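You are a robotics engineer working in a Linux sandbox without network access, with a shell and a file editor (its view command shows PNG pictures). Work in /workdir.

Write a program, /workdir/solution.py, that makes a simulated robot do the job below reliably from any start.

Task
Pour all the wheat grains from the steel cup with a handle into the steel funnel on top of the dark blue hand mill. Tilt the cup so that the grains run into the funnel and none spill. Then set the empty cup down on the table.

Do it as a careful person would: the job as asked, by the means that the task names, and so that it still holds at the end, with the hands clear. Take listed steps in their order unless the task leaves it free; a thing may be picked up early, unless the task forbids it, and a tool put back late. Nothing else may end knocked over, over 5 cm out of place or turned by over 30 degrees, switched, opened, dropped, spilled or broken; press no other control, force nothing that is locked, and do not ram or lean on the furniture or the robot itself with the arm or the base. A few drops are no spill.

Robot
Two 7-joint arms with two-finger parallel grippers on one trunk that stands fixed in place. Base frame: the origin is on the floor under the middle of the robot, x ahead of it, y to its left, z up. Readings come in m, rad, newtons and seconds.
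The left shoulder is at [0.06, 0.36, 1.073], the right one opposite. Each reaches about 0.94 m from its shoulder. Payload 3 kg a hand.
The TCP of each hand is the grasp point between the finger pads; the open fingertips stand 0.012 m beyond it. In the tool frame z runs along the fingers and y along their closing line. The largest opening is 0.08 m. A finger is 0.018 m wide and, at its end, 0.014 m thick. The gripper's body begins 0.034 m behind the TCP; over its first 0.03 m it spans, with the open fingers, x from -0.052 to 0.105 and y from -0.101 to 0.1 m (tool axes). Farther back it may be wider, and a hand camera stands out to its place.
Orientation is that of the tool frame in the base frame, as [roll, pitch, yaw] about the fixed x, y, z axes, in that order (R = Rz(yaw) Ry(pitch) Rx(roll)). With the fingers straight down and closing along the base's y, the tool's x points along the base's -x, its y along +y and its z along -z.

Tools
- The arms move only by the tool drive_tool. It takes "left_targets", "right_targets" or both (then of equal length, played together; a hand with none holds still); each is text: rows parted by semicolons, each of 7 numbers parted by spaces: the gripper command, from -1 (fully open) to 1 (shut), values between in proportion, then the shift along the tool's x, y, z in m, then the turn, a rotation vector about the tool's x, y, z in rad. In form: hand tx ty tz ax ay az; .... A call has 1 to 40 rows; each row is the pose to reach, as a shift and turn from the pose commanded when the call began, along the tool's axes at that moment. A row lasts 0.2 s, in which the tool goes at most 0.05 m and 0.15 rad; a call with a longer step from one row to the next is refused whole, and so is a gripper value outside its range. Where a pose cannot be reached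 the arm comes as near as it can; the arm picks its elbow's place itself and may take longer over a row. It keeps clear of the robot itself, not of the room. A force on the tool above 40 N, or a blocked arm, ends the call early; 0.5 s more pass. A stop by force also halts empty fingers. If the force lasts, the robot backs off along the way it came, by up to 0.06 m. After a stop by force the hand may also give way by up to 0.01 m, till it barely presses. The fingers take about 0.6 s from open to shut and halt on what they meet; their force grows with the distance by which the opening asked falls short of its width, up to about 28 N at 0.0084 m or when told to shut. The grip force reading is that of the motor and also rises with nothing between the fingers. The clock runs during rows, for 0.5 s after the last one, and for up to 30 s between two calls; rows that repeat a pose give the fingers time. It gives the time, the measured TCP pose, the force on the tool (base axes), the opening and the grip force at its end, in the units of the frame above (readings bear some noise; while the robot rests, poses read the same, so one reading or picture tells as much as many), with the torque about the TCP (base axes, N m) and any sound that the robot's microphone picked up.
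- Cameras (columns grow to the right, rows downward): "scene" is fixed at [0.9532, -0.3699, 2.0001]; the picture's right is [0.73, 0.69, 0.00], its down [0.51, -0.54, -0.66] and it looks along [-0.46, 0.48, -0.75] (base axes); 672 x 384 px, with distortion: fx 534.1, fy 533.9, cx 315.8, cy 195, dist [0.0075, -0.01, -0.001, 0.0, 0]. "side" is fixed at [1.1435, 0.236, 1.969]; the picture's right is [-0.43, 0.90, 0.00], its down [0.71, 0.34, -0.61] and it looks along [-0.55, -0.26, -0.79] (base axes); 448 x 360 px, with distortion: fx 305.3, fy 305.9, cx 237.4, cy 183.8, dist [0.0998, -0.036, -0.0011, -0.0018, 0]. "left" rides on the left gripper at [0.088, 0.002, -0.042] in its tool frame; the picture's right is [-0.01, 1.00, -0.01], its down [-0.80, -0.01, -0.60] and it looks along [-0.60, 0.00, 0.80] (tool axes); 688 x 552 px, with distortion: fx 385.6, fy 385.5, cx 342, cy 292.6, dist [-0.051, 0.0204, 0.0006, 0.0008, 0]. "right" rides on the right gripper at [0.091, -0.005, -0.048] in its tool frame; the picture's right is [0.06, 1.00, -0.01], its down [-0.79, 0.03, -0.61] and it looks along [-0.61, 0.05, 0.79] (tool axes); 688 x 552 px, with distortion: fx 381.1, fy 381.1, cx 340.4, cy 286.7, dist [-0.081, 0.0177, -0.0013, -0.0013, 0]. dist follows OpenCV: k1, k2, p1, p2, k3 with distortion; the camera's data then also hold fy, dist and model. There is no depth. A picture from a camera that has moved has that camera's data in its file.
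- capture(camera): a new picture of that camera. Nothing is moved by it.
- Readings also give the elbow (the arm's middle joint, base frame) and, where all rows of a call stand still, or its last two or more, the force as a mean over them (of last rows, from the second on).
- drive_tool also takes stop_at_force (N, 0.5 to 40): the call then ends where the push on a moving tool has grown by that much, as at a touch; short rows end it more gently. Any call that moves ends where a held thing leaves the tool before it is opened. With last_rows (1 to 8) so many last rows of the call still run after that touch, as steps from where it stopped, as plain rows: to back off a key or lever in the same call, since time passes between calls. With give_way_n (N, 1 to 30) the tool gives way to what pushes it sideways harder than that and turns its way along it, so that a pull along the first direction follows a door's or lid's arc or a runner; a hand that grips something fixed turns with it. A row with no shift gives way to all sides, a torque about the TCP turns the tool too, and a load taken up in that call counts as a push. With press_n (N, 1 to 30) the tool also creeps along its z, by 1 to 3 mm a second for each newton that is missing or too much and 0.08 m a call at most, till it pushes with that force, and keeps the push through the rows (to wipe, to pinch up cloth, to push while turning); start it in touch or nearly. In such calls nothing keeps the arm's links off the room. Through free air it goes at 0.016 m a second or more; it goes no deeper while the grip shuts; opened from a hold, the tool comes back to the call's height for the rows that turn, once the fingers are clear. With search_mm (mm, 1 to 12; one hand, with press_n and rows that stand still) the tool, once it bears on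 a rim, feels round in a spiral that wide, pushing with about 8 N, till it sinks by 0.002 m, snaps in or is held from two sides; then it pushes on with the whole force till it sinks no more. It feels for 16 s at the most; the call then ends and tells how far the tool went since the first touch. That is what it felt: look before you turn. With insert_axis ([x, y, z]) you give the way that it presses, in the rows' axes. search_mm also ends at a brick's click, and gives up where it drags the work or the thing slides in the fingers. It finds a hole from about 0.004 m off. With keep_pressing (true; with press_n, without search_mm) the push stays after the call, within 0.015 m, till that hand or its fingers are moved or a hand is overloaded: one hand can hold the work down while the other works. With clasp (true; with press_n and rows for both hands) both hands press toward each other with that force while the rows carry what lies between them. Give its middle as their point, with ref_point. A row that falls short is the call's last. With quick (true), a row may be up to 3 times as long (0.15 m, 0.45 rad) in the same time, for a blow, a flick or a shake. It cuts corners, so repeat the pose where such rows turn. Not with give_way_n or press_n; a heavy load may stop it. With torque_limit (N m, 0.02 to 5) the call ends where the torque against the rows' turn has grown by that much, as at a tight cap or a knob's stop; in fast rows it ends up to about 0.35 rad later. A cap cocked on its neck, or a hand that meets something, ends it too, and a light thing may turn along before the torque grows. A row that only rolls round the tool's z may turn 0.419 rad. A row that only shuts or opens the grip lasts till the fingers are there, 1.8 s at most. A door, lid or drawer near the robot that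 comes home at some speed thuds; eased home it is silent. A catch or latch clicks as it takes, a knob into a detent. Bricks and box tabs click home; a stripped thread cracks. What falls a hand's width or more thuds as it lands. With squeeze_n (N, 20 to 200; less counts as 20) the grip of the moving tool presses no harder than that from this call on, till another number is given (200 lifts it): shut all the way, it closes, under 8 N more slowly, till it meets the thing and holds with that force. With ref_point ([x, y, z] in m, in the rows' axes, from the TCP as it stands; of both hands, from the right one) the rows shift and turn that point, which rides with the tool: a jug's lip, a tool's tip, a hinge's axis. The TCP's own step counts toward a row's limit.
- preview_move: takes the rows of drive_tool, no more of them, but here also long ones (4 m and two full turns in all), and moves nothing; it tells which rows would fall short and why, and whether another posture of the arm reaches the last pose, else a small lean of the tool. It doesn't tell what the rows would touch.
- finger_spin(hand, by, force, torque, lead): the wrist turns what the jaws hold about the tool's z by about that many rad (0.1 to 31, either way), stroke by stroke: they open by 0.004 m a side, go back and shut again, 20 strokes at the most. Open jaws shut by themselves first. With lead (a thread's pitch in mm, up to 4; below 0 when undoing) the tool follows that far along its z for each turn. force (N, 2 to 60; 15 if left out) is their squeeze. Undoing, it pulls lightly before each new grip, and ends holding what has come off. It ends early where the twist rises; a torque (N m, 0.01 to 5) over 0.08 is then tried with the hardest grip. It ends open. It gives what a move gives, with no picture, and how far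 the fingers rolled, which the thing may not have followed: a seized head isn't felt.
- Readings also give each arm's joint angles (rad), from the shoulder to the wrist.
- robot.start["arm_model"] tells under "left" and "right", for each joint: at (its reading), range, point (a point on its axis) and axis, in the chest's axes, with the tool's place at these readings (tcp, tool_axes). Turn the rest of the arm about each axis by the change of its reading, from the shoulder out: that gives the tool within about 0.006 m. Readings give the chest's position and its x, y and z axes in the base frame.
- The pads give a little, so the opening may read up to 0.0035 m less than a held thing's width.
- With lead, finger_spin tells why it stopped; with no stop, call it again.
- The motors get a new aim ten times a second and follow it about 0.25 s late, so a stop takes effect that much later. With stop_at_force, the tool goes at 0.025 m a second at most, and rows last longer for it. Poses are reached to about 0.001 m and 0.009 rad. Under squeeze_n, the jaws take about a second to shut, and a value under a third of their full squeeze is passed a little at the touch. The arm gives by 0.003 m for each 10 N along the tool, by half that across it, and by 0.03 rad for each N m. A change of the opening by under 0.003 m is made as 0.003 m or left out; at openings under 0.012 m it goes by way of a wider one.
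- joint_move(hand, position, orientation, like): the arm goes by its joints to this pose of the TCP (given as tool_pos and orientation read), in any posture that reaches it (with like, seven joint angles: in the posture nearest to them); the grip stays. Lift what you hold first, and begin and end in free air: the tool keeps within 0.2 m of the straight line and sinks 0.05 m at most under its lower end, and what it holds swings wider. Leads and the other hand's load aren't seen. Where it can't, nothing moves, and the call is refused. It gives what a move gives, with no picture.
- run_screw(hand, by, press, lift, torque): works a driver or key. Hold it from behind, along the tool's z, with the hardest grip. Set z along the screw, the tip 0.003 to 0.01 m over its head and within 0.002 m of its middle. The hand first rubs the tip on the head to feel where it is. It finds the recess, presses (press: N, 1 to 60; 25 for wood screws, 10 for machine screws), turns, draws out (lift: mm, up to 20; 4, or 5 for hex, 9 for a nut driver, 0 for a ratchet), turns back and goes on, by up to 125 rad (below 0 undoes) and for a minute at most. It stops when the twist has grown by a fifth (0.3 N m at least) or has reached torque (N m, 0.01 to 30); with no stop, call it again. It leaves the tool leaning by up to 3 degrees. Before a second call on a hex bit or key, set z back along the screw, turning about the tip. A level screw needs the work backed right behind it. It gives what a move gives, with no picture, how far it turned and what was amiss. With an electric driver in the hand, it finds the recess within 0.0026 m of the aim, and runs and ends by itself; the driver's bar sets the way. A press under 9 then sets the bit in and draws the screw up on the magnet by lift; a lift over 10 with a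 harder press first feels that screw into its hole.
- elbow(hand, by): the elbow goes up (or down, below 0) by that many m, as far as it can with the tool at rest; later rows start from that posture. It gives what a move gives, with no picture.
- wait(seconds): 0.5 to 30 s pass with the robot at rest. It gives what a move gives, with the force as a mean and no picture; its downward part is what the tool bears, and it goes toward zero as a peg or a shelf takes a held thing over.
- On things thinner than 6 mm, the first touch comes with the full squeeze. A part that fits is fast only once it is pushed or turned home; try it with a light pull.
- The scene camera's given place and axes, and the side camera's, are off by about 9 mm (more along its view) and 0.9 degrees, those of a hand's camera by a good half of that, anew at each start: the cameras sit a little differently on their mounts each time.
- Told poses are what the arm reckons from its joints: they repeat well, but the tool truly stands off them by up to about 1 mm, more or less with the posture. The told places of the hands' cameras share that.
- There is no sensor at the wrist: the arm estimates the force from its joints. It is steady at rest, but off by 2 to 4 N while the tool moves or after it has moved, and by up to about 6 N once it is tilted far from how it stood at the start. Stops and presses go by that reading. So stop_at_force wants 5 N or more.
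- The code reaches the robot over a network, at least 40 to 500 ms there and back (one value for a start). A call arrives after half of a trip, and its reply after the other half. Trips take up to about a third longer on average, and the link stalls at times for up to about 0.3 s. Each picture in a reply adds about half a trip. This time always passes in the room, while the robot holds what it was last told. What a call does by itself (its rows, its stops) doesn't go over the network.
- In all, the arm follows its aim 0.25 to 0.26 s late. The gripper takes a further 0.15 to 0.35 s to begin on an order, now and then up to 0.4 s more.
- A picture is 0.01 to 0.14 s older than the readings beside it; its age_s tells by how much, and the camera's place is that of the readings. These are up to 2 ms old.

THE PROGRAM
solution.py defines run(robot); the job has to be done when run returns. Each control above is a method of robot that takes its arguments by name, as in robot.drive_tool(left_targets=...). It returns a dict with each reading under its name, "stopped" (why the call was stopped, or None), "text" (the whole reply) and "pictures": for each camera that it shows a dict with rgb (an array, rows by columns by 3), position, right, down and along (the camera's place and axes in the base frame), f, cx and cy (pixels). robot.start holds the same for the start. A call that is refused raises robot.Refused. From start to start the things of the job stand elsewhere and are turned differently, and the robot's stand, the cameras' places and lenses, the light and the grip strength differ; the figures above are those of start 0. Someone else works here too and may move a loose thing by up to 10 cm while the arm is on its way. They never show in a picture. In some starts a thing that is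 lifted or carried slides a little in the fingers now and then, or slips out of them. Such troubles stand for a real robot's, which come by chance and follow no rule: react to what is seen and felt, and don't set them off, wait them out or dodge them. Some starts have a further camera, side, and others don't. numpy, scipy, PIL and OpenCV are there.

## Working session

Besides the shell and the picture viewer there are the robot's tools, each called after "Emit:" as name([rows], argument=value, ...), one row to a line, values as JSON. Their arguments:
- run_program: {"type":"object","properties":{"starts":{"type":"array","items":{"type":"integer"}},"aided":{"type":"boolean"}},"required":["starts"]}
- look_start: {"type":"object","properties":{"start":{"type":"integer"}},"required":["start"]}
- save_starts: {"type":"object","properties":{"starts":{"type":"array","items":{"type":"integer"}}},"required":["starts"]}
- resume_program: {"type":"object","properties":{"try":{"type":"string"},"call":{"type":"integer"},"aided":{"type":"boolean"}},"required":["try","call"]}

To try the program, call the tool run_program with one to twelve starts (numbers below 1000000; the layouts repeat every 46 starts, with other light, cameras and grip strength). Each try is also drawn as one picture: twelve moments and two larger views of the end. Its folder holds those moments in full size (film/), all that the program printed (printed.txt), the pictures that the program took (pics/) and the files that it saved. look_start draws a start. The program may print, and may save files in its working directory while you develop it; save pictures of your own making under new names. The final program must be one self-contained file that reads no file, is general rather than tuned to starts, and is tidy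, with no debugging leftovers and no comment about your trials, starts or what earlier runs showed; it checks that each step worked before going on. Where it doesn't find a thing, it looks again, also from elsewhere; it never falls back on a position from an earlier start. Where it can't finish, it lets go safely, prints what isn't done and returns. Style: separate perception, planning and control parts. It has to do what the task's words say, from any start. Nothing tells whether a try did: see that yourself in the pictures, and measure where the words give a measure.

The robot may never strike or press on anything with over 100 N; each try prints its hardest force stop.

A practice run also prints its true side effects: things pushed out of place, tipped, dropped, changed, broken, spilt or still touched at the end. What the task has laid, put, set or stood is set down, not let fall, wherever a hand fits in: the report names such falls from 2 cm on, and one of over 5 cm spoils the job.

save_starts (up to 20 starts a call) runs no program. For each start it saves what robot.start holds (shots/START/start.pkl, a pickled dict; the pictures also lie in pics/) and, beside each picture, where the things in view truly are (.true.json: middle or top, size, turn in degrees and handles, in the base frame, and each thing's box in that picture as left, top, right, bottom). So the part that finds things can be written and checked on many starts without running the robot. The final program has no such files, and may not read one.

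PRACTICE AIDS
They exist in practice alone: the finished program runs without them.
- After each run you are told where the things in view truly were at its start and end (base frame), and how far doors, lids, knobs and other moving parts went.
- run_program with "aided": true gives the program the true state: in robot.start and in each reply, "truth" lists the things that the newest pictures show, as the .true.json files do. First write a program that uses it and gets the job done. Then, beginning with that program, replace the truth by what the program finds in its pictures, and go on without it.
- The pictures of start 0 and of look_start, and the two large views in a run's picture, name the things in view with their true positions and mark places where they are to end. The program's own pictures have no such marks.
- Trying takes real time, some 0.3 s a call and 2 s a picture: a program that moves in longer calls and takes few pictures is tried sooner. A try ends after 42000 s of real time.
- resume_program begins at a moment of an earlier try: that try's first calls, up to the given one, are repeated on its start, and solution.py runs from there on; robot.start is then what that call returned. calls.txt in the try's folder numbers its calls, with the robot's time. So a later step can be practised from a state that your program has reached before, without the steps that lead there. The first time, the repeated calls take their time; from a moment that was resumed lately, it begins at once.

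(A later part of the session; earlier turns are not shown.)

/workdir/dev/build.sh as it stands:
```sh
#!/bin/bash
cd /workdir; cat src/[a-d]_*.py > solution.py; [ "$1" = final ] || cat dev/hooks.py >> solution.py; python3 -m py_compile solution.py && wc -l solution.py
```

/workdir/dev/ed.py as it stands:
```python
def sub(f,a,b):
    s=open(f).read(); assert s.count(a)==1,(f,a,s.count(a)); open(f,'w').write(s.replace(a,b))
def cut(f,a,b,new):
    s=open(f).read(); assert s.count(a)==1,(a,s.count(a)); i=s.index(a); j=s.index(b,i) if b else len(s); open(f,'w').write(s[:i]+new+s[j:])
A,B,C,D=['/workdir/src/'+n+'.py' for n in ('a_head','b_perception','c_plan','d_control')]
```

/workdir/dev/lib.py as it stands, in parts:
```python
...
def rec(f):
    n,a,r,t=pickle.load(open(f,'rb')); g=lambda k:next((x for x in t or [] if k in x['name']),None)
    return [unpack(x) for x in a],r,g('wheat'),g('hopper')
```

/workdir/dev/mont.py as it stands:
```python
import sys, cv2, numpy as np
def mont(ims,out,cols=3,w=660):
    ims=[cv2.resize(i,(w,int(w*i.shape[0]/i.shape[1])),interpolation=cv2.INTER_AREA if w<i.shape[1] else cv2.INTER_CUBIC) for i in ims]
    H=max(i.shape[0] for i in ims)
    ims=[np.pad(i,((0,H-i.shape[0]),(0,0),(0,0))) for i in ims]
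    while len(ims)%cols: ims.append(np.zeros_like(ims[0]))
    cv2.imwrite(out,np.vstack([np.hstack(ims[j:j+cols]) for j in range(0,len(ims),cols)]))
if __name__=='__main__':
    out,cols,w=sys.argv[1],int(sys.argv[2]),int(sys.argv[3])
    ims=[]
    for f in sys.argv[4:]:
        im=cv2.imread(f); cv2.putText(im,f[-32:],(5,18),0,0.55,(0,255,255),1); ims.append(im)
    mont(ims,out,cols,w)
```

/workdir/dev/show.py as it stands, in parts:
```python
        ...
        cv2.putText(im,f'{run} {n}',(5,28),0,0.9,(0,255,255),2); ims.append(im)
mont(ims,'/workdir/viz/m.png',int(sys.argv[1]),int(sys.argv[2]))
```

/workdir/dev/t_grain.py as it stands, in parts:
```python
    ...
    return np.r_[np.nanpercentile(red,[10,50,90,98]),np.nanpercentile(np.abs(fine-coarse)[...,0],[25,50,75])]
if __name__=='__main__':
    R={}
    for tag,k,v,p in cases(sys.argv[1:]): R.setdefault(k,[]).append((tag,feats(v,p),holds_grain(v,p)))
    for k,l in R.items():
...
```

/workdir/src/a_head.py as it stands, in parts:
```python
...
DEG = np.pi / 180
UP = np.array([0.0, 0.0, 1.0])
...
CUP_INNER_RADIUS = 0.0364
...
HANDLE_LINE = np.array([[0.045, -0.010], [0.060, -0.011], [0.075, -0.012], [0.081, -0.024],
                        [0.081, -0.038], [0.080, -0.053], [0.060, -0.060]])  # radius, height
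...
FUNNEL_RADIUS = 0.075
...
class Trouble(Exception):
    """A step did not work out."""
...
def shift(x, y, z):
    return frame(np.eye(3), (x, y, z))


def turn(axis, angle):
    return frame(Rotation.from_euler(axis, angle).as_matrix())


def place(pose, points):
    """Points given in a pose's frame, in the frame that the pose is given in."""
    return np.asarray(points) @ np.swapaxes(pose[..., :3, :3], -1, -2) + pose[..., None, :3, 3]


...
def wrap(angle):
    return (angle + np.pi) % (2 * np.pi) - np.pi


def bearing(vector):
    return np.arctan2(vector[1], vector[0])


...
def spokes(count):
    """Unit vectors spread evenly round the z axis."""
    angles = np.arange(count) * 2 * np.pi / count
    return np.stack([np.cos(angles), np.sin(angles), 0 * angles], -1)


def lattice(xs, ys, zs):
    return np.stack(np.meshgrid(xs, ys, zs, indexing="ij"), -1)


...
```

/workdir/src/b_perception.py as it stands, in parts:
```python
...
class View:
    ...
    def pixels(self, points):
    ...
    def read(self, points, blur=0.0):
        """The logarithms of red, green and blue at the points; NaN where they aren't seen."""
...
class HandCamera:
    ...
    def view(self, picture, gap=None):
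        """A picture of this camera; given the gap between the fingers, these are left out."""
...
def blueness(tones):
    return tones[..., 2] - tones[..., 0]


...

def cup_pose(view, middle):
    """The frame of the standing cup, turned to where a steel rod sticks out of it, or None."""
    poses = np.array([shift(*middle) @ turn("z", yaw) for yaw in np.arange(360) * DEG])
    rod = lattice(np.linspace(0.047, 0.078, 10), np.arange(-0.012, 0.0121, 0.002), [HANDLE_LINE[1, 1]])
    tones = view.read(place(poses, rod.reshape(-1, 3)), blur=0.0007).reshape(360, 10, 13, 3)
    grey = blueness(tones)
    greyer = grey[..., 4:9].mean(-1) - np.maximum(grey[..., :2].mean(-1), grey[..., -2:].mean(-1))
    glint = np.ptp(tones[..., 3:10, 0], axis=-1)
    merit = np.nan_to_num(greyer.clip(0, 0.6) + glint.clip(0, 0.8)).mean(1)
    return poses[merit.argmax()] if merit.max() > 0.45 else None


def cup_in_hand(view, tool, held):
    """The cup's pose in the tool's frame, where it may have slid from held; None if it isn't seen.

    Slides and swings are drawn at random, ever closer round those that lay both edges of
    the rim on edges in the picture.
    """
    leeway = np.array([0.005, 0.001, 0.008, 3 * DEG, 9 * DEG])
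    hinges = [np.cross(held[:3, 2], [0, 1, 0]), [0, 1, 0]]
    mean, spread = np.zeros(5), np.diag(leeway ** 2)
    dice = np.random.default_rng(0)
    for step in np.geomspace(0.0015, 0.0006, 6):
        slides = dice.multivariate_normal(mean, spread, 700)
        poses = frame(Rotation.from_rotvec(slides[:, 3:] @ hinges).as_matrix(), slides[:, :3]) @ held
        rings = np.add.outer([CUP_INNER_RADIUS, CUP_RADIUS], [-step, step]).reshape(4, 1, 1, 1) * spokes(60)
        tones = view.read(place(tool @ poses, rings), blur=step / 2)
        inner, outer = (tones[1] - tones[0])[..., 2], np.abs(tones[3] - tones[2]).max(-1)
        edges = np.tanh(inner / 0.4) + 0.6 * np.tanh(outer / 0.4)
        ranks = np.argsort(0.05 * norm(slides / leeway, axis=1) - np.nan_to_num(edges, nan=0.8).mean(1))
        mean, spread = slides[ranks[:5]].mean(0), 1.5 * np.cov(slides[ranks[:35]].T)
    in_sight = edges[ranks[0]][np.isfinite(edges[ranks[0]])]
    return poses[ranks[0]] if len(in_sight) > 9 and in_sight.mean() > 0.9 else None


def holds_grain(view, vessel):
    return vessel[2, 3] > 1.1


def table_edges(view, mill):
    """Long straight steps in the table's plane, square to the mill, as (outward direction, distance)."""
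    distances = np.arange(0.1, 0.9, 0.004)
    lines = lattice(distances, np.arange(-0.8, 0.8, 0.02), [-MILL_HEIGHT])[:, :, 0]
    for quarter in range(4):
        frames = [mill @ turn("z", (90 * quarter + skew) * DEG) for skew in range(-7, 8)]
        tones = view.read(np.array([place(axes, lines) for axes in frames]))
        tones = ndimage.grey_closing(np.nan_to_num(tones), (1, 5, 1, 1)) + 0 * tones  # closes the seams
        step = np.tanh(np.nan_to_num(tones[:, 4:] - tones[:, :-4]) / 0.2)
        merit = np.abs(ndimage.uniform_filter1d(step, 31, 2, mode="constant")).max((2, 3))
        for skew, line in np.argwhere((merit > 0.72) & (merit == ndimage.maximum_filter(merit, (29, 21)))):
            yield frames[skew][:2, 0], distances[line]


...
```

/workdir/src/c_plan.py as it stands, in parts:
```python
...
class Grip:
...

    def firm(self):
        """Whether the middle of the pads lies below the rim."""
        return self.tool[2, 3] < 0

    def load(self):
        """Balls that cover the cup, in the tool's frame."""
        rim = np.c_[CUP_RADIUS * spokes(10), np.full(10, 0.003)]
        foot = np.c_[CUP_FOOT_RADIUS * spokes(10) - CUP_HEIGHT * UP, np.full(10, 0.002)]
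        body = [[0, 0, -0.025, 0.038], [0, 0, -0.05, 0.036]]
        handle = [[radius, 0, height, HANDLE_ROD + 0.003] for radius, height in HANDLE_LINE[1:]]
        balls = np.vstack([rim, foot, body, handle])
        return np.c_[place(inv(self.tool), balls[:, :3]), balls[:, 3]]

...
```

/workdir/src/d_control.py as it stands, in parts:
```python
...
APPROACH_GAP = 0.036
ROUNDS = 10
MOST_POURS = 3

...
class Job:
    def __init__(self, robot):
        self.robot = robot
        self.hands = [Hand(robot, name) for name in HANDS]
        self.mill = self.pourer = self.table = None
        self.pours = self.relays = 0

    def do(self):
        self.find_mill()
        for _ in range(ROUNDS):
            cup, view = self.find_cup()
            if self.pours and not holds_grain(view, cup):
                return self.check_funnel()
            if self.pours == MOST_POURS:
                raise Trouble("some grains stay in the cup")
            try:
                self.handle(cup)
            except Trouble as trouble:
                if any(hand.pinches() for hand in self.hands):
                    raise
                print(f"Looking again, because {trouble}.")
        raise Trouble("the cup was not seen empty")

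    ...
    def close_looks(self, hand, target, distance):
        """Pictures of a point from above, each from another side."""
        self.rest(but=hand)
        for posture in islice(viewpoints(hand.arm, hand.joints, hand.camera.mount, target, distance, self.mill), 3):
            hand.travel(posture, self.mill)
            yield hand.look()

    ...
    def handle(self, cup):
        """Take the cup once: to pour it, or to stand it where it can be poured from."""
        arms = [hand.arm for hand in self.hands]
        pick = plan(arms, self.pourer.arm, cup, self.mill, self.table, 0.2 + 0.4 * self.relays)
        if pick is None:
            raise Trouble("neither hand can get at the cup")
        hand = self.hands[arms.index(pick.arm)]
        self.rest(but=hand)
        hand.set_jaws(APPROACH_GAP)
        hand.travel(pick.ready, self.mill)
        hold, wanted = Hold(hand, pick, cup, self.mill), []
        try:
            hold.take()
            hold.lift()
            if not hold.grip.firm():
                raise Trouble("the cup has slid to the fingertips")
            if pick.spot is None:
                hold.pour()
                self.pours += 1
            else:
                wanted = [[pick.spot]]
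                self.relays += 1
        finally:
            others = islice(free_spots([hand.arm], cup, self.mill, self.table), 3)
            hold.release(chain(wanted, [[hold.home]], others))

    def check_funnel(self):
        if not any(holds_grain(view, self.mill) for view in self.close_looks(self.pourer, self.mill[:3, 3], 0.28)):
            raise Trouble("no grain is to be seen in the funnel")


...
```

```bash
cd /workdir/runs/012_start33 && ls && cat printed.txt && grep -n "SEE 29" -A48 log.txt | cut -c1-220
```

```text
calls.txt
film
film.png
log.txt
pics
printed.txt
rec
solution.py
Not done: the cup was not found standing on the table. The cup has been poured.
87: 177.3 SEE 29 find [0.68  0.079 0.945] cup err [2.8 0.6 0.3]
88- 181.4 drive r [0.686 0.114 0.927] q [ 0.59  0.81  0.19  1.32 -0.79  0.91 -1.79]  room 0.046 gap 0.0357 F [-1. -1.  1.] 
89- 183.1 drive r [0.686 0.114 0.928] q [ 0.59  0.81  0.19  1.32 -0.79  0.91 -1.79]  room 0.046 gap 0.005 F [-0.  0.  2.] 
90- 183.1 SEE 30 cup_in_hand tilt 0.4 true 0 err [-0.  1.  0.] rot [0.5 0.2 0. ] pos [-32.  -15.5 -18.2]
91- 186.2 drive r [0.686 0.114 1.037] q [ 0.57  0.69  0.24  1.25 -0.72  1.07 -1.91]  room 0.034 gap 0.004 F [-1.  1. -1.] 
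92- 186.2 SEE 31 cup_in_hand tilt 6.4 true 6 err [ 2.  1. -0.] rot [3.  5.7 0.2] pos [-33.3 -13.2  -9.1]
93- 192.2 drive r [ 0.61  -0.141  1.321] q [ 0.32 -0.08  0.14  1.65 -0.3   1.25 -2.69]  room 0.114 gap 0.004 F [-0. -1. -2.] 
94- 192.2 SEE 32 cup_in_hand tilt 0.2 true 0 err [3. 1. 0.] rot [-0.1 -0.4  0. ] pos [-33.2 -13.2  -9.2]
95- 196.5 drive r [ 0.692 -0.109  1.344] q [ 0.27  0.46  0.12  0.77  0.07  1.69 -1.92]  room 0.106 gap 0.0029 F [-1. -1. -2.] 
96- 196.5 SEE 33 cup_in_hand tilt 33.1 true 32 err [ 3. -1. -1.] rot [-2.1  0.7 -0. ] pos [-32.8 -14.6  -9.1]
97- 201.1 drive r [ 0.782 -0.065  1.335] q [ 0.3   0.39  0.07  1.15  0.22  0.88 -1.22]  room 0.082 gap 0.0029 F [-0. -2. -1.] 
98- 201.1 SEE 34 cup_in_hand tilt 61.3 true 61 err [ 2. -2. -2.] rot [-1.  4. -0.] pos [-32.5 -14.7  -8. ]
99- 207.2 drive r [ 0.782 -0.065  1.321] q [-0.02  0.31  0.52  1.5   1.22  0.25 -2.12]  room 0.018 gap 0.0029 F [ 2.  0. -0.] 
100- 207.2 SEE 35 cup_in_hand tilt 95.1 true 95 err [ 2. -1. -2.] rot [-0.4 -0.4  0. ] pos [-32.5 -14.9  -8.2]
101- 212.7 drive r [ 0.759 -0.095  1.347] q [-0.24  0.2   0.61  1.64  2.4   0.62 -3.13]  room 0.018 gap 0.0029 F [ 2.  1. -2.] 
102- 215.4 wait r [ 0.759 -0.095  1.347] q [-0.24  0.2   0.61  1.64  2.4   0.62 -3.13]  room 0.017 gap 0.0029 F [ 2.  1. -3.] 
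103- 215.4 SEE 36 cup_in_hand tilt 124.4 true 125 err [ 2.  0. -1.] rot [-1.1 -0.2  0. ] pos [-32.9 -14.7  -6.6]
104- 224.6 drive r [ 0.622 -0.134  1.327] q [ 0.22  0.03  0.22  1.45 -0.16  1.4  -2.6 ]  room 0.111 gap 0.0029 F [ 0. -1. -1.] 
105- 225.7 drive r [ 0.609 -0.14   1.323] q [ 0.22 -0.05  0.22  1.58 -0.2   1.31 -2.72]  room 0.115 gap 0.0029 F [-0.  1.  1.] 
106- 225.7 SEE 37 cup_in_hand tilt 0.8 true 1 err [ 2.  0. -0.] rot [ 1. -0. -0.] pos [-33.  -14.9  -7.7]
107- 229.1 drive r [0.556 0.029 1.238] q [ 0.38  0.11  0.4   1.58 -0.38  1.3  -2.2 ]  room 0.095 gap 0.0 F [-0. -1. -0.] {'stopped': 'stopped in row 12 (right hand): the held thing left the tool; the commanded pose is no
108- 230.8 drive r [0.556 0.029 1.239] q [ 0.38  0.11  0.4   1.58 -0.38  1.3  -2.2 ]  room 0.096 gap 0.0359 F [-0. -0.  0.] 
109- 232.9 joint r [ 0.503 -0.232  1.388] q [ 0.36 -0.25  0.05  1.56 -0.3   1.74 -1.42] dq 0.01 room 0.250 gap 0.0359 F [-0.  0.  0.] 
110- 235.0 joint r [ 0.319 -0.451  1.453] q [ 0.34 -0.6  -0.3   1.55 -0.21  2.17 -0.65] dq 0.02 room 0.407 gap 0.0359 F [-1.  0. -1.] 
111- 235.0 SEE 38 bare_table 
112- 235.0 SEE 39 locate_cups 
113- 239.2 joint l [0.455 0.009 1.109] q [ 0.62  0.28  0.28  1.59 -0.38  1.86 -0.48] dq 0.04 room 0.120 gap 0.0359 F [-0.  2.  1.] 
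114- 239.2 SEE 40 find NONE
115- 242.0 joint l [0.446 0.06  1.119] q [ 0.5  -0.05  0.23  1.97 -0.19  1.49 -0.62] dq 0.11 room 0.149 gap 0.0359 F [0. 1. 1.] 
116- 242.0 SEE 41 find NONE
117- 244.6 joint l [0.447 0.063 1.118] q [ 0.43 -0.01  0.18  1.92  0.09  1.56  0.26] dq 0.16 room 0.148 gap 0.0359 F [1. 2. 1.] 
118- 244.6 SEE 42 find NONE
119- 246.9 joint l [0.32  0.45  1.453] q [ 0.14 -0.58 -0.22  1.56 -0.14  2.14 -0.3 ] dq 0.02 room 0.411 gap 0.0359 F [ 0. -1.  0.] 
120- 248.4 joint r [ 0.32  -0.45   1.453] q [ 0.19 -0.58 -0.24  1.55 -0.16  2.15 -0.27] dq 0.05 room 0.410 gap 0.0359 F [-0. -0. -0.] 
121- 248.4 SEE 43 bare_table 
122- 248.4 SEE 44 locate_cups 
123- 251.6 joint r [ 0.32  -0.45   1.453] q [ 0.32 -0.6  -0.3   1.55 -0.2   2.17 -0.66] dq 0.04 room 0.407 gap 0.0359 F [ 0. -0. -0.] 
124- 254.9 joint l [0.476 0.013 1.109] q [ 0.62  0.39  0.18  1.41 -0.22  1.97 -0.25] dq 0.02 room 0.094 gap 0.0359 F [-2.  1.  0.] 
125- 254.9 SEE 45 find NONE
126- 257.3 joint l [0.45  0.059 1.119] q [ 0.53  0.    0.17  1.9  -0.11  1.56 -0.32] dq 0.12 room 0.152 gap 0.0359 F [0. 2. 1.] 
127- 257.3 SEE 46 find NONE
128- 259.9 joint l [0.45  0.063 1.119] q [ 0.46 -0.04  0.12  1.95  0.18  1.51  0.54] dq 0.20 room 0.149 gap 0.0359 F [-1.  1.  2.] 
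129- 259.9 SEE 47 find NONE
130- 262.9 joint l [0.456 0.247 1.315] q [ 0.34 -0.31 -0.06  1.75  0.01  1.83 -0.08] dq 0.03 room 0.325 gap 0.0359 F [-0.  1.  1.] 
131- 264.7 joint l [0.32  0.45  1.453] q [ 0.28 -0.59 -0.28  1.55 -0.19  2.16 -0.67] dq 0.01 room 0.408 gap 0.0359 F [0. 1. 1.] 
132- 266.4 joint r [ 0.532 -0.439  1.438] q [ 0.21 -0.24 -0.21  1.46 -0.31  1.67 -1.14] dq 0.00 room 0.389 gap 0.0359 F [-2. -1. -1.] 
133- 268.2 joint r [ 0.727 -0.429  1.37 ] q [ 0.2   0.12 -0.23  1.36 -0.41  1.16 -1.64] dq 0.12 room 0.253 gap 0.0359 F [ 0. -0. -1.] 
134- 269.8 joint r [ 0.871 -0.363  1.234] q [ 0.04  0.46 -0.01  1.31 -0.48  0.65 -2.13] dq 0.02 room 0.095 gap 0.0359 F [-0. -2.  0.] 
135- 271.3 joint r [ 0.936 -0.295  1.071] q [-0.05  0.81  0.13  1.24 -0.61  0.15 -2.6 ] dq 0.03 room 0.084 gap 0.0359 F [ 0. -2.  1.] 
```

```bash
cd /workdir/dev && cat > t_yaw.py <<'EOF'
from lib import *
def cases(runs):
    for f in sorted(sum((glob.glob(f'/workdir/runs/{r}*/rec/*_cup_pose.pkl') for r in runs),[])):
        a,r,c,h=rec(f)
        if c: yield f.split('/')[3]+':'+f.split('/')[-1][:3],a[0],a[1],c['yaw']
def extra(runs):
    for f in sorted(sum((glob.glob(f'/workdir/runs/{r}*/rec/*_find.pkl') for r in runs),[])):
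        a,r,c,h=rec(f)
        if c and r is not None and a[0].radius<0.05 and a[3]<0.05 and norm(a[1].eye-r)>0.2: yield f.split('/')[3]+':'+f.split('/')[-1][:3],a[1],r,c['yaw']
def top(v,m,r=0.11,n=300):
    s=np.linspace(-r,r,n); px=v.pixels(m+lattice(s,s,[-0.011])[:,:,0]); im=cv2.remap(v.rgb,px,None,cv2.INTER_LINEAR)
    hid=cv2.remap(v.hidden,px,None,cv2.INTER_NEAREST); im=np.ascontiguousarray((((im/255)**0.7)*255).astype(np.uint8)[:,:,::-1])
    cv2.drawContours(im,cv2.findContours(hid,cv2.RETR_LIST,cv2.CHAIN_APPROX_NONE)[0],-1,(255,0,255),1); return im
if __name__=='__main__':
    ims=[]
    for tag,v,m,yaw in cases(sys.argv[1:]):
        p=cup_pose(v,m); e=None if p is None else round(wrap(bearing(p[:3,0])-yaw*DEG)/DEG)
        if e is None or abs(e)>2: 
            print(tag,e); im=top(v,m); cv2.putText(im,f'{tag} {e}',(2,14),0,0.5,(0,255,255),1); ims.append(im)
    if ims: mont(ims,'/workdir/viz/m.png',4,380)
EOF
./py t_yaw.py 01
```

```text
012_start10:032 -3
012_start29:016 -3
012_start3:016 None
012_start33:005 147
```

View /workdir/viz/m.png

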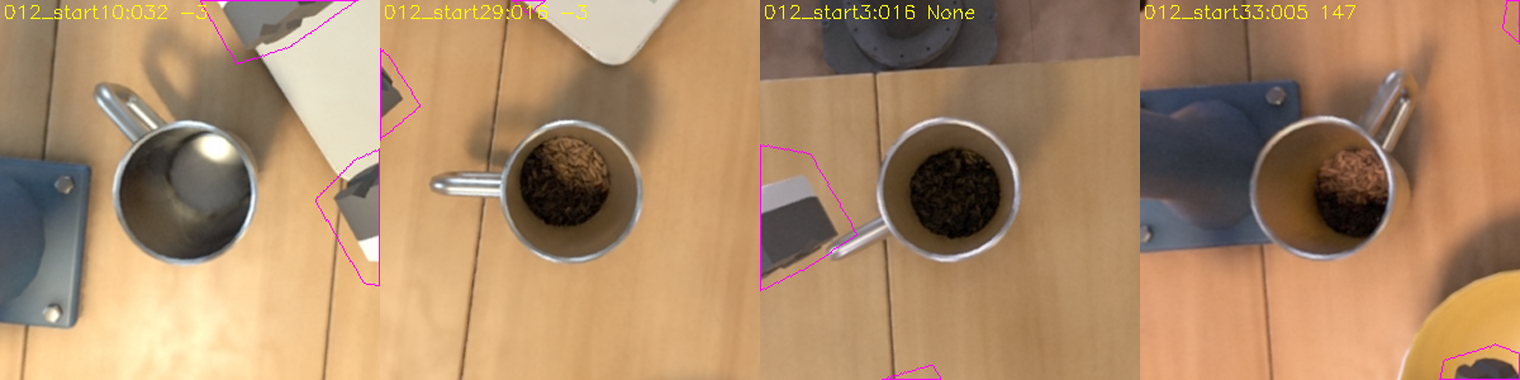

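```bash
cd /workdir/dev && cat > /tmp/y.py <<'EOF'
from t_yaw import *
import warnings; warnings.simplefilter('ignore')
Cs=list(cases(['01']))+list(extra(['012']))
print(len(Cs))
T=[]
for tag,v,m,yaw in Cs:
    poses = np.array([shift(*m) @ turn("z", y) for y in np.arange(360) * DEG])
    rod = lattice(np.linspace(0.047, 0.078, 10), np.linspace(-0.01, 0.01, 21), [HANDLE_LINE[1, 1]])
    T.append(v.read(place(poses, rod.reshape(-1, 3)), blur=0.0007).reshape(360, 10, 21, 3))
def ridge(t,agg): return agg(t[...,6:15],axis=-1)-np.maximum(t[...,:3].mean(-1),t[...,-3:].mean(-1))
def ev(name,fn):
    R=[]
    for (tag,v,m,yaw),t in zip(Cs,T):
        mer=ndimage.gaussian_filter1d(np.nan_to_num(fn(t)).mean(1),1.5,mode='wrap'); d=np.abs(wrap((np.arange(360)-yaw)*DEG))/DEG
        seen=np.isfinite(t[int(yaw)%360]).all((1,2)).mean()
        R.append((mer[d<6].max(),mer[d>15].max(),d[mer.argmax()],seen))
    R=np.array(R); ok=R[:,3]>0.9
    print(name,'true',np.percentile(R[ok,0],[0,5,50]).round(2),'false',np.percentile(R[:,1],[50,95,100]).round(2),'err',np.percentile(R[ok,2],[50,95,100]).round(),ok.sum(), [Cs[i][0] for i in np.flatnonzero(ok)[np.argsort(R[ok,0])[:3]]],[Cs[i][0] for i in np.argsort(-R[:,1])[:2]])
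ev('grey',lambda t:np.tanh(ridge(blueness(t),np.mean).clip(0)/0.3))
ev('greymax',lambda t:np.tanh(ridge(blueness(t),np.max).clip(0)/0.3))
ev('blue',lambda t:np.tanh(ridge(t[...,2],np.max).clip(0)/0.3))
ev('bluemean',lambda t:np.tanh(ridge(t[...,2],np.mean).clip(0)/0.3))
ev('sum',lambda t:np.tanh((ridge(t[...,2],np.max).clip(0)+ridge(blueness(t),np.mean).clip(0))/0.5))
ev('sum2',lambda t:np.tanh((ridge(t[...,2],np.max).clip(0)+2*ridge(blueness(t),np.mean).clip(0))/0.7))
ev('mix',lambda t:np.tanh(ridge(t@[-1,0,2],np.max).clip(0)/0.7))
ev('mixmean',lambda t:np.tanh(ridge(t@[-1,0,1.5],np.mean).clip(0)/0.4))
EOF
./py /tmp/y.py
```

```text
58
grey true [0.39 0.52 0.86] false [0.09 0.34 0.53] err [  0.   2. 134.] 56 ['012_start10:005', '012_start33:006', '012_start22:006'] ['012_start33:006', '012_start10:006']
greymax true [0.69 0.78 0.94] false [0.25 0.48 0.65] err [1. 2. 4.] 56 ['012_start33:006', '012_start22:006', '012_start10:016'] ['012_start33:006', '012_start10:006']
blue true [0.7  0.78 0.94] false [0.25 0.57 0.71] err [1. 3. 5.] 56 ['012_start22:006', '012_start33:006', '012_start20:016'] ['012_start10:006', '012_start33:005']
bluemean true [0.22 0.42 0.75] false [0.13 0.38 0.42] err [ 1.  5. 15.] 56 ['012_start5:006', '012_start0:006', '012_start24:006'] ['012_start24:005', '012_start22:006']
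sum true [0.64 0.75 0.94] false [0.18 0.49 0.63] err [1. 2. 5.] 56 ['012_start33:006', '012_start22:006', '012_start24:006'] ['012_start10:006', '012_start33:005']
sum2 true [0.59 0.73 0.95] false [0.16 0.48 0.58] err [1. 2. 2.] 56 ['012_start33:006', '012_start22:006', '012_start24:006'] ['012_start10:006', '012_start33:006']
mix true [0.6  0.75 0.92] false [0.16 0.53 0.61] err [  1.   3. 135.] 56 ['012_start33:006', '012_start22:006', '012_start10:032'] ['012_start33:006', '012_start33:005']
mixmean true [0.37 0.5  0.86] false [0.1  0.35 0.59] err [  1.   2. 135.] 56 ['012_start33:006', '012_start24:006', '012_start10:005'] ['012_start33:006', '012_start10:006']
```

```bash
cd /workdir/dev && cat > /tmp/e.py <<'EOF'
from ed import *
cut(B,'def cup_pose','def cup_in_hand','''def cup_pose(view, middle):
    """The frame of the standing cup, turned to where a steel rod sticks out of it, or None."""
    poses = np.array([shift(*middle) @ turn("z", yaw) for yaw in np.arange(360) * DEG])
    strip = lattice(np.linspace(0.047, 0.078, 10), np.linspace(-0.01, 0.01, 21), [HANDLE_LINE[1, 1]])
    tones = view.read(place(poses, strip.reshape(-1, 3)), blur=0.0007).reshape(360, 10, 21, 3)
    rod, flanks = tones[:, :, 6:15], np.array([tones[:, :, :3].mean(2), tones[:, :, -3:].mean(2)])
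    greyer = blueness(rod).mean(-1) - blueness(flanks).max(0)
    glint = rod[..., 2].max(-1) - flanks[..., 2].max(0)
    merit = np.tanh(np.nan_to_num(2 * greyer.clip(0) + glint.clip(0)) / 0.7).mean(1)
    merit = ndimage.gaussian_filter1d(merit, 1.5, mode="wrap")
    return poses[merit.argmax()] if merit.max() > 0.6 else None


''')
cut(B,'def holds_grain','def table_edges','''def holds_grain(view, vessel, radius):
    """Whether the floor of cup or funnel, as far as it shows in the mouth, is grainy or has brown patches."""
    floor = spokes(60) * np.linspace(0.004, 0.024, 12)[:, None, None] - 0.078 * UP
    eye = place(inv(vessel), view.eye)[0]
    in_mouth = norm(floor + (eye - floor) * floor[..., 2:] / (floor[..., 2:] - eye[2]), axis=-1) < radius - 0.003
    fine, coarse = (view.read(place(vessel, floor), blur)[in_mouth] for blur in (0.0008, 0.002))
    brown = blueness(fine) < np.nanmedian(blueness(fine)) - 0.3
    return np.nanmedian(np.abs(fine - coarse)[:, 0]) > 0.018 or brown.mean() > 0.02


''')
sub(D,'holds_grain(view, cup)','holds_grain(view, cup, CUP_INNER_RADIUS)')
sub(D,'''        if not any(holds_grain(view, self.mill) for view in self.close_looks(self.pourer, self.mill[:3, 3], 0.28)):
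''','''        views = self.close_looks(self.pourer, self.mill[:3, 3], 0.28)
        if not any(holds_grain(view, self.mill, FUNNEL_RADIUS) for view in views):
''')
cut(C,'    def firm(self):','    def load(self)','''    def depth(self):
        """How far the middle of the pads lies below the rim."""
        return -self.tool[2, 3]

''')
sub(D,'''            if not hold.grip.firm():
                raise Trouble("the cup has slid to the fingertips")
''','''            if hold.grip.depth() < min(FIRM_DEPTH, pick.grip.depth() - 0.004) - 0.002 * self.regrips:
                self.regrips += 1
                raise Trouble("the cup has slid toward the fingertips")
''')
sub(D,'self.pours = self.relays = 0','self.pours = self.relays = self.regrips = 0')
sub(D,'ROUNDS = 10\n','FIRM_DEPTH = 0.014\nROUNDS = 14\n')
sub('/workdir/dev/t_grain.py','holds_grain(v,p)','holds_grain(v,p,0.075 if "funnel" in k else 0.0364)')
EOF
./py /tmp/e.py && ./py t_grain.py 012 && ./py t_yaw.py 01 && ./build.sh
```

```text
funnel empty 12 holds 0
  min [0.154 0.17  0.217 0.254 0.003 0.007 0.018]
  med [0.3   0.325 0.364 0.419 0.003 0.008 0.03 ]
  max [0.389 0.422 0.449 0.497 0.004 0.01  0.049]
  wrong []
cup full 24 holds 24
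  min [0.191 0.327 0.451 0.516 0.023 0.046 0.084]
  med [0.408 0.689 0.875 1.013 0.03  0.061 0.107]
  max [0.714 1.2   1.441 1.573 0.039 0.083 0.14 ]
  wrong []
cup empty 11 holds 0
  min [0.068 0.142 0.172 0.2   0.002 0.004 0.007]
  med [0.151 0.194 0.247 0.298 0.003 0.006 0.011]
  max [0.235 0.303 0.387 0.422 0.003 0.007 0.019]
  wrong []
funnel full 11 holds 11
  min [0.669 0.727 0.812 0.921 0.019 0.036 0.063]
  med [0.924 0.988 1.096 1.168 0.029 0.059 0.102]
  max [1.25  1.394 1.577 1.716 0.035 0.071 0.122]
  wrong []
012_start3:016 None
012_start3:034 None
1102 solution.py
```

```bash
cd /workdir/dev && cat > /tmp/e.py <<'EOF'
from ed import *
sub(B,'merit = np.tanh(np.nan_to_num(2 * greyer.clip(0) + glint.clip(0)) / 0.7).mean(1)','merit = np.nan_to_num(np.tanh((2 * greyer.clip(0) + glint.clip(0)) / 0.7), nan=0.35).mean(1)')
EOF
./py /tmp/e.py && ./py t_yaw.py 01 && ./build.sh
```

```text
1102 solution.py
```

Emit:
run_program(starts=[1,2,6,7,8,9,12,13,14,15,16,33], aided=true)

```text
start 1: the program ran to its end; ended at 159 s after 87 calls; force stops 0; side effects: none; picture: runs/013_start1/film.png
truly, at the start (base frame, m): cup of wheat middle [0.784, 0.361, 0.899], turned -145.0 degrees; grain mill's hopper middle [0.706, -0.183, 1.175], turned -6.0 degrees
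truly, at the end (base frame, m): cup of wheat middle [0.444, -0.018, 0.899], turned -120.0 degrees; grain mill's hopper middle [0.706, -0.183, 1.175], turned -6.0 degrees
truly, parts that move: grain mill crank turns from 0 (shut) to 360 (open) degrees: 0 at the start, 0 to 0 on the way, 0 at the end; burr screw turns from 0 (shut) to 90 (open) degrees: 0 at the start, 0 to 0 on the way, 0 at the end; kitchen scale tare button slides from 0 (shut) to 2 (open) mm: -0 at the start, -0 to -0 on the way, -0 at the end; grain mill crank grip turns from 0 (shut) to 360 (open) degrees: 0 at the start, 0 to 0 on the way, 0 at the end
The wheat is in the funnel and the empty cup stands on the table.

start 2: the program ran to its end; ended at 115 s after 60 calls; force stops 0; side effects: none; picture: runs/013_start2/film.png
truly, at the start (base frame, m): cup of wheat middle [0.619, 0.157, 0.897], turned -86.0 degrees; grain mill's hopper middle [0.67, -0.148, 1.172], turned 1.0 degrees
truly, at the end (base frame, m): cup of wheat middle [0.618, 0.158, 0.897], turned -86.0 degrees; grain mill's hopper middle [0.67, -0.148, 1.172], turned 1.0 degrees
truly, parts that move: grain mill crank turns from 0 (shut) to 360 (open) degrees: 0 at the start, 0 to 0 on the way, 0 at the end; burr screw turns from 0 (shut) to 90 (open) degrees: 0 at the start, 0 to 0 on the way, 0 at the end; kitchen scale tare button slides from 0 (shut) to 2 (open) mm: -0 at the start, -0 to -0 on the way, -0 at the end; grain mill crank grip turns from 0 (shut) to 360 (open) degrees: 0 at the start, 0 to 0 on the way, 0 at the end
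The wheat is in the funnel and the empty cup stands on the table.

start 6: the program ran to its end; ended at 200 s after 93 calls; force stops 0; side effects: none; picture: runs/013_start6/film.png
truly, at the start (base frame, m): cup of wheat middle [0.864, 0.299, 0.899], turned -62.0 degrees; grain mill's hopper middle [0.717, -0.139, 1.174], turned 5.0 degrees
truly, at the end (base frame, m): cup of wheat middle [0.657, 0.047, 0.899], turned -119.0 degrees; grain mill's hopper middle [0.717, -0.139, 1.174], turned 5.0 degrees
truly, parts that move: grain mill crank turns from 0 (shut) to 360 (open) degrees: 0 at the start, 0 to 0 on the way, 0 at the end; burr screw turns from 0 (shut) to 90 (open) degrees: 0 at the start, 0 to 0 on the way, 0 at the end; kitchen scale tare button slides from 0 (shut) to 2 (open) mm: -0 at the start, -0 to -0 on the way, -0 at the end; grain mill crank grip turns from 0 (shut) to 360 (open) degrees: 0 at the start, 0 to 0 on the way, 0 at the end
The wheat is in the funnel and the empty cup stands on the table.

start 7: the program ran to its end; ended at 171 s after 85 calls; force stops 0; side effects: none; picture: runs/013_start7/film.png
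truly, at the start (base frame, m): cup of wheat middle [0.793, 0.36, 0.911], turned -66.0 degrees; grain mill's hopper middle [0.715, -0.257, 1.186], turned -5.0 degrees
truly, at the end (base frame, m): cup of wheat middle [0.637, -0.071, 0.911], turned -120.0 degrees; grain mill's hopper middle [0.715, -0.257, 1.186], turned -5.0 degrees
truly, parts that move: grain mill crank turns from 0 (shut) to 360 (open) degrees: 0 at the start, 0 to 0 on the way, 0 at the end; burr screw turns from 0 (shut) to 90 (open) degrees: 0 at the start, 0 to 0 on the way, 0 at the end; kitchen scale tare button slides from 0 (shut) to 2 (open) mm: -0 at the start, -0 to -0 on the way, -0 at the end; table right north drawer slides from 0 (shut) to 288 (open) mm: 0 at the start, 0 to 0 on the way, 0 at the end; grain mill crank grip turns from 0 (shut) to 360 (open) degrees: 0 at the start, 0 to 0 on the way, 0 at the end
The wheat is in the funnel and the empty cup stands on the table.

start 8: the program ran to its end; ended at 165 s after 85 calls; force stops 0; side effects: none; picture: runs/013_start8/film.png
truly, at the start (base frame, m): cup of wheat middle [0.675, 0.248, 0.899], turned 76.0 degrees; grain mill's hopper middle [0.667, -0.213, 1.174], turned 5.0 degrees
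truly, at the end (base frame, m): cup of wheat middle [0.372, 0.224, 0.899], turned -118.0 degrees; grain mill's hopper middle [0.667, -0.213, 1.174], turned 5.0 degrees
truly, parts that move: burr screw turns from 0 (shut) to 90 (open) degrees: 0 at the start, 0 to 0 on the way, 0 at the end; grain mill crank turns from 0 (shut) to 360 (open) degrees: 0 at the start, 0 to 0 on the way, 0 at the end; kitchen scale tare button slides from 0 (shut) to 2 (open) mm: -0 at the start, -0 to -0 on the way, -0 at the end; grain mill crank grip turns from 0 (shut) to 360 (open) degrees: 0 at the start, 0 to 0 on the way, 0 at the end
The wheat is in the funnel and the empty cup stands on the table.

start 9: the program ran to its end; ended at 164 s after 87 calls; force stops 0; side effects: none; picture: runs/013_start9/film.png
truly, at the start (base frame, m): cup of wheat middle [0.694, 0.121, 0.893], turned 9.0 degrees; grain mill's hopper middle [0.666, -0.1, 1.168], turned 5.0 degrees
truly, at the end (base frame, m): cup of wheat middle [0.367, 0.255, 0.893], turned -116.0 degrees; grain mill's hopper middle [0.666, -0.1, 1.168], turned 5.0 degrees
truly, parts that move: grain mill crank turns from 0 (shut) to 360 (open) degrees: 0 at the start, 0 to 0 on the way, 0 at the end; burr screw turns from 0 (shut) to 90 (open) degrees: 0 at the start, 0 to 0 on the way, 0 at the end; kitchen scale tare button slides from 0 (shut) to 2 (open) mm: -0 at the start, -0 to -0 on the way, -0 at the end; grain mill crank grip turns from 0 (shut) to 360 (open) degrees: 0 at the start, 0 to 0 on the way, 0 at the end; table left south drawer slides from 0 (shut) to 288 (open) mm: 0 at the start, 0 to 0 on the way, 0 at the end
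The wheat is in the funnel and the empty cup stands on the table.

start 12: the program ran to its end; ended at 171 s after 86 calls; force stops 0; side effects: none; picture: runs/013_start12/film.png
truly, at the start (base frame, m): cup of wheat middle [0.657, 0.144, 0.907], turned 118.0 degrees; grain mill's hopper middle [0.651, -0.207, 1.182], turned -6.0 degrees
truly, at the end (base frame, m): cup of wheat middle [0.451, 0.21, 0.907], turned -61.0 degrees; grain mill's hopper middle [0.651, -0.207, 1.182], turned -6.0 degrees
truly, parts that move: grain mill crank turns from 0 (shut) to 360 (open) degrees: 0 at the start, 0 to 0 on the way, 0 at the end; burr screw turns from 0 (shut) to 90 (open) degrees: 0 at the start, 0 to 0 on the way, 0 at the end; kitchen scale tare button slides from 0 (shut) to 2 (open) mm: -0 at the start, -0 to -0 on the way, -0 at the end; grain mill crank grip turns from 0 (shut) to 360 (open) degrees: 0 at the start, 0 to 0 on the way, 0 at the end
The wheat is in the funnel and the empty cup stands on the table.

start 13: the program ran to its end; ended at 178 s after 88 calls; force stops 0; side effects: none; picture: runs/013_start13/film.png
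truly, at the start (base frame, m): cup of wheat middle [0.75, 0.215, 0.899], turned 120.0 degrees; grain mill's hopper middle [0.728, -0.211, 1.174], turned 3.0 degrees
truly, at the end (base frame, m): cup of wheat middle [0.47, 0.176, 0.899], turned -60.0 degrees; grain mill's hopper middle [0.728, -0.211, 1.174], turned 3.0 degrees
truly, parts that move: grain mill crank turns from 0 (shut) to 360 (open) degrees: 0 at the start, 0 to 0 on the way, 0 at the end; burr screw turns from 0 (shut) to 90 (open) degrees: 0 at the start, 0 to 0 on the way, 0 at the end; kitchen scale tare button slides from 0 (shut) to 2 (open) mm: -0 at the start, -0 to -0 on the way, -0 at the end; grain mill crank grip turns from 0 (shut) to 360 (open) degrees: 0 at the start, 0 to 0 on the way, 0 at the end; table right north drawer slides from 0 (shut) to 288 (open) mm: 0 at the start, 0 to 0 on the way, 0 at the end
The wheat is in the funnel and the empty cup stands on the table.

start 14: the program ran to its end; ended at 183 s after 108 calls; force stops 0; side effects: wheat cup tipped; spilled 43 ml or g; something was spilt; picture: runs/013_start14/film.png
truly, at the start (base frame, m): cup of wheat middle [0.519, 0.458, 0.893], turned 130.0 degrees; grain mill's hopper middle [0.673, -0.18, 1.168], turned -4.0 degrees
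truly, at the end (base frame, m): grain mill's hopper middle [0.673, -0.18, 1.168], turned -4.0 degrees
truly, parts that move: grain mill crank turns from 0 (shut) to 360 (open) degrees: 0 at the start, 0 to 0 on the way, 0 at the end; burr screw turns from 0 (shut) to 90 (open) degrees: 0 at the start, 0 to 0 on the way, 0 at the end; kitchen scale tare button slides from 0 (shut) to 2 (open) mm: -0 at the start, -0 to -0 on the way, -0 at the end; table right north drawer slides from 0 (shut) to 288 (open) mm: 0 at the start, 0 to 0 on the way, 0 at the end; grain mill crank grip turns from 0 (shut) to 360 (open) degrees: 0 at the start, 0 to 0 on the way, 0 at the end; tortilla press lever turns from -8 (shut) to 95 (open) degrees: 95 at the start, 95 to 95 on the way, 95 at the end; table left south drawer slides from 0 (shut) to 288 (open) mm: 0 at the start, 0 to 0 on the way, 0 at the end
Looking again, because the right hand did not get through (stopped in row 10 (right hand): the held thing left the tool; the commanded pose is now the measured one).
Not done: the cup was not found standing on the table. The cup has not been poured.

start 15: the program ran to its end; ended at 175 s after 85 calls; force stops 0; side effects: none; picture: runs/013_start15/film.png
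truly, at the start (base frame, m): cup of wheat middle [0.489, 0.533, 0.902], turned 52.0 degrees; grain mill's hopper middle [0.7, -0.087, 1.177], turned 3.0 degrees
truly, at the end (base frame, m): cup of wheat middle [0.401, 0.277, 0.902], turned -90.0 degrees; grain mill's hopper middle [0.7, -0.087, 1.177], turned 3.0 degrees
truly, parts that move: grain mill crank turns from 0 (shut) to 360 (open) degrees: 0 at the start, 0 to 0 on the way, 0 at the end; burr screw turns from 0 (shut) to 90 (open) degrees: 0 at the start, 0 to 0 on the way, 0 at the end; kitchen scale tare button slides from 0 (shut) to 2 (open) mm: -0 at the start, -0 to -0 on the way, -0 at the end; table right north drawer slides from 0 (shut) to 288 (open) mm: 0 at the start, 0 to 0 on the way, 0 at the end; grain mill crank grip turns from 0 (shut) to 360 (open) degrees: 0 at the start, 0 to 0 on the way, 0 at the end
The wheat is in the funnel and the empty cup stands on the table.

start 16: the program ran to its end; ended at 172 s after 84 calls; force stops 0; side effects: none; picture: runs/013_start16/film.png
truly, at the start (base frame, m): cup of wheat middle [0.597, 0.386, 0.895], turned -97.0 degrees; grain mill's hopper middle [0.643, -0.243, 1.17], turned -4.0 degrees
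truly, at the end (base frame, m): cup of wheat middle [0.42, 0.246, 0.895], turned -118.0 degrees; grain mill's hopper middle [0.643, -0.243, 1.17], turned -4.0 degrees
truly, parts that move: grain mill crank turns from 0 (shut) to 360 (open) degrees: 0 at the start, 0 to 0 on the way, 0 at the end; burr screw turns from 0 (shut) to 90 (open) degrees: 0 at the start, 0 to 0 on the way, 0 at the end; kitchen scale tare button slides from 0 (shut) to 2 (open) mm: -0 at the start, -0 to -0 on the way, -0 at the end; grain mill crank grip turns from 0 (shut) to 360 (open) degrees: 0 at the start, 0 to 0 on the way, 0 at the end
The wheat is in the funnel and the empty cup stands on the table.

start 33: the program ran to its end; ended at 183 s after 86 calls; force stops 0; side effects: none; picture: runs/013_start33/film.png
truly, at the start (base frame, m): cup of wheat middle [0.747, 0.051, 0.903], turned 150.0 degrees; grain mill's hopper middle [0.747, -0.068, 1.178], turned 4.0 degrees
truly, at the end (base frame, m): cup of wheat middle [0.467, -0.057, 0.903], turned -119.0 degrees; grain mill's hopper middle [0.747, -0.068, 1.178], turned 4.0 degrees
truly, parts that move: grain mill crank turns from 0 (shut) to 360 (open) degrees: 0 at the start, 0 to 0 on the way, 0 at the end; burr screw turns from 0 (shut) to 90 (open) degrees: 0 at the start, 0 to 0 on the way, 0 at the end; grain mill crank grip turns from 0 (shut) to 360 (open) degrees: 0 at the start, 0 to 0 on the way, 0 at the end; table left south drawer slides from 0 (shut) to 288 (open) mm: 0 at the start, 0 to 0 on the way, 0 at the end; kitchen scale tare button slides from 0 (shut) to 2 (open) mm: -0 at the start, -0 to -0 on the way, -0 at the end
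The wheat is in the funnel and the empty cup stands on the table.
```

```bash
cd /workdir && python3 dev/digest.py 013; grep -n "PLAN" runs/013_start14/log.txt; grep -n -B14 -A3 "left the tool" runs/013_start14/log.txt | cut -c1-260
```

```text
== 013_start1 OK  F[-0.2  0.1 -1.6]
   left ease 1.00 cost 0.44 side -1 pitch 79 ang 236 spot [0.452 0.004 0.94 ] :: g2.9 28 28 28 28 28
   right ease 1.00 cost 0.11 side -1 pitch 60 ang 200 POUR :: g3.4 17 18 18 g2.9 19 17 17 17 17 18 18
   min room 0.018
== 013_start2 OK  F[ 2.8 -1.   1. ]
   right ease 1.00 cost 0.12 side -1 pitch 60 ang 200 POUR :: g3.8 16 16 g2.8 16 15 15 15 15 15 15 14
   min room 0.017
== 013_start6 OK  F[-1.2 -1.3 -2.6]
   left ease 1.00 cost 0.34 side -1 pitch 67 ang 200 spot [0.668 0.068 0.938] :: g2.9 21 21 21 21 20
   right ease 1.00 cost 0.11 side -1 pitch 60 ang 200 POUR :: g3.2 17 g2.9 19(-5°#20) 19(-5°#21) 19(+3°#22) 20(+3°#23) 20 15 15 15 15
   min room 0.016
== 013_start7 OK  F[-1.7 -0.5 -0.2]
   left ease 1.00 cost 0.34 side -1 pitch 67 ang 200 spot [ 0.648 -0.052  0.953] :: g2.9 21 21 21 22 21
   right ease 1.00 cost 0.11 side -1 pitch 60 ang 200 POUR :: g3.2 16 g2.9 16 16 15 15 15 15 16 15 15
   min room 0.018
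== 013_start8 OK  F[ 0.6 -0.7  0.7]
   left ease 1.00 cost 0.37 side 1 pitch 60 ang 164 spot [0.38  0.244 0.942] :: g3.2 16 16 17 g3.1 16 17
   right ease 1.00 cost 0.11 side -1 pitch 60 ang 200 POUR :: g3.7 18(+3°#19) g3.6 18 17 18 g3.7 17 17 g3.5 17 g3.4 17 17 18
   min room 0.017
== 013_start9 OK  REFUSED _move it found no way there; nothing moved F[ 0.4 -3.   1. ]
   left ease 1.00 cost 0.38 side 1 pitch 60 ang 200 spot [0.372 0.268 0.936] :: g3.6 18(+3°#8) 17(+4°#9) 17(+4°#10) g3.4 18(-3°#11) 18(-3°#12)
   right ease 1.00 cost 0.11 side -1 pitch 60 ang 200 POUR :: g3.2 17 17 18 17 17 17 17 18 18(-3°#27) 18
   min room 0.015
== 013_start12 OK  F[-0.   0.4  0.8]
   left ease 1.00 cost 0.39 side 1 pitch 67 ang 200 spot [0.444 0.228 0.95 ] :: g3.4 21 g2.9 18(-3°#9) 18 18(-3°#11) 17(-3°#12)
   right ease 1.00 cost 0.13 side -1 pitch 60 ang 200 POUR :: g3.1 18(+3°#19) 18 g2.9 16 17 16 17 18 18 19 18
   min room 0.016
== 013_start13 OK  F[1.5 0.5 0.1]
   left ease 1.00 cost 0.39 side 1 pitch 67 ang 200 spot [0.46  0.196 0.941] :: g2.9 22 22 22 20 20
   right ease 1.00 cost 0.13 side -1 pitch 60 ang 200 POUR :: g3.5 17 17 18 17 17 16 g3.4 15 15 15 15
   min room 0.018
== 013_start14 Looking again, because the right hand did not get through (stopped in row 10 (right hand): the held thing left the tool; the commanded pose is now the measured one). Not done: the cup was not found standing on the table. The cup has not been poured.  F[-1.3 -1.1 -0.4]
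   left ease 1.00 cost 0.34 side 1 pitch 67 ang 164 spot [0.42  0.236 0.935] :: g3.0 22 23 23 21 21
   right ease 1.00 cost 0.11 side -1 pitch 60 ang 200 POUR :: g3.5 16 STOP  'stopped in row 10 (right hand): the held thing left the tool; the commanded pose is now  find:NONE#24 find:NONE#25 find:NONE#26 find:NONE#29 find:NONE#30 find:NONE#31 find:NONE#32 find:NONE#33 find:NONE#34
   min room 0.058
== 013_start15 OK  F[-1.4 -2.1 -3.4]
   left ease 1.00 cost 0.43 side 1 pitch 67 ang 236 spot [0.4   0.3   0.941] :: g3.0 21 21 21 21 21
   right ease 1.00 cost 0.13 side -1 pitch 60 ang 200 POUR :: g3.0 17 17 17 17 17 17 17 17 17 17
   min room 0.017
== 013_start16 OK  F[ 0.9  3.8 -1.2]
   left ease 1.00 cost 0.34 side 1 pitch 67 ang 164 spot [0.432 0.268 0.936] :: g3.0 22 22 22 22 23
   right ease 1.00 cost 0.11 side -1 pitch 60 ang 200 POUR :: g3.6 17 g3.0 14 13 15 13 13 13 13 13 13 yawerr 3#32
   min room 0.018
== 013_start33 OK  F[0.3 1.9 0.4]
   left ease 0.41 cost 0.76 side -1 pitch 54 ang 272 spot [ 0.476 -0.04   0.945] :: g3.6 13 11 11 g3.4 12 13
   right ease 0.91 cost 0.12 side -1 pitch 60 ang 200 POUR :: g3.6 16 15 g3.2 15 16 16 17 g2.9 17 17 16 17
   min room 0.016
14:  18.7 PLAN left ease 1.00 cost 0.34 side 1 pitch 67 ang 164 spot [0.42  0.236 0.935]
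42:  70.9 PLAN right ease 1.00 cost 0.11 side -1 pitch 60 ang 200 spot None
40-  70.9 SEE 15 find [0.42  0.236 0.934] cup err [ 0.4  0.7 -1.7]
41-  70.9 SEE 16 cup_pose yaw -119 true -120.0
42-  70.9 PLAN right ease 1.00 cost 0.11 side -1 pitch 60 ang 200 spot None
43-  74.4 joint l [0.32  0.45  1.453] q [ 0.09 -0.57 -0.2   1.56 -0.13  2.14 -0.76] dq 0.01 room 0.423 gap 0.0359 F [-2.  2. -1.] 
44-  76.2 drive r [ 0.32  -0.45   1.453] q [ 0.38 -0.61 -0.32  1.54 -0.22  2.17 -0.63]  room 0.417 gap 0.0359 F [-0. -1. -0.] 
45-  79.0 joint r [ 0.507 -0.083  1.346] q [ 0.68  0.01  0.1   1.4  -0.53  1.83 -1.02] dq 0.01 room 0.165 gap 0.0359 F [ 0. -0.  1.] 
46-  81.7 joint r [0.336 0.302 1.081] q [ 0.97  0.63  0.51  1.24 -0.82  1.49 -1.42] dq 0.03 room 0.220 gap 0.0359 F [ 0.  0. -1.] 
47-  83.4 drive r [0.335 0.302 1.08 ] q [ 0.97  0.63  0.51  1.25 -0.82  1.49 -1.42]  room 0.220 gap 0.0359 F [1. 0. 0.] 
48-  83.4 SEE 17 find [0.42  0.235 0.936] cup err [ 0.3 -0.5 -0.3]
49-  86.2 drive r [0.393 0.281 0.979] q [ 0.88  0.69  0.46  1.4  -0.87  1.27 -1.38]  room 0.118 gap 0.0359 F [1. 0. 2.] 
50-  86.2 SEE 18 find [0.42  0.236 0.936] cup err [0.1 0.7 0.2]
51-  90.4 drive r [0.425 0.27  0.918] q [ 0.85  0.77  0.42  1.42 -0.92  1.16 -1.35]  room 0.058 gap 0.0359 F [-0.  1. -1.] 
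52-  92.1 drive r [0.425 0.27  0.918] q [ 0.85  0.76  0.42  1.43 -0.92  1.15 -1.36]  room 0.059 gap 0.0035 F [-0.  0. -1.] 
53-  92.1 SEE 19 cup_in_hand tilt 1.1 true 0 err [ 0. -0.  0.] rot [-0.4 -1.  -0.2] pos [-32.5 -12.4 -16.9]
54:  95.1 drive r [0.425 0.27  1.021] q [ 0.84  0.65  0.46  1.37 -0.84  1.29 -1.47]  room 0.161 gap 0.0 F [ 1. -1. -1.] {'stopped': 'stopped in row 10 (right hand): the held thing left the tool; the commanded pose is now the measured one', 'stopped in row 10 (
55-  96.9 drive r [0.425 0.27  1.02 ] q [ 0.84  0.65  0.46  1.37 -0.84  1.29 -1.47]  room 0.161 gap 0.0359 F [ 0. -1. -1.] {'heard': 'thud'}
56-  99.0 drive r [0.401 0.279 1.063] q [ 0.88  0.62  0.47  1.31 -0.82  1.38 -1.49]  room 0.203 gap 0.0359 F [-0.  2. -1.] 
57- 101.0 drive r [0.334 0.302 1.184] q [ 1.06  0.65  0.48  0.96 -0.81  1.7  -1.57]  room 0.321 gap 0.0359 F [ 1.  0. -0.] 
```

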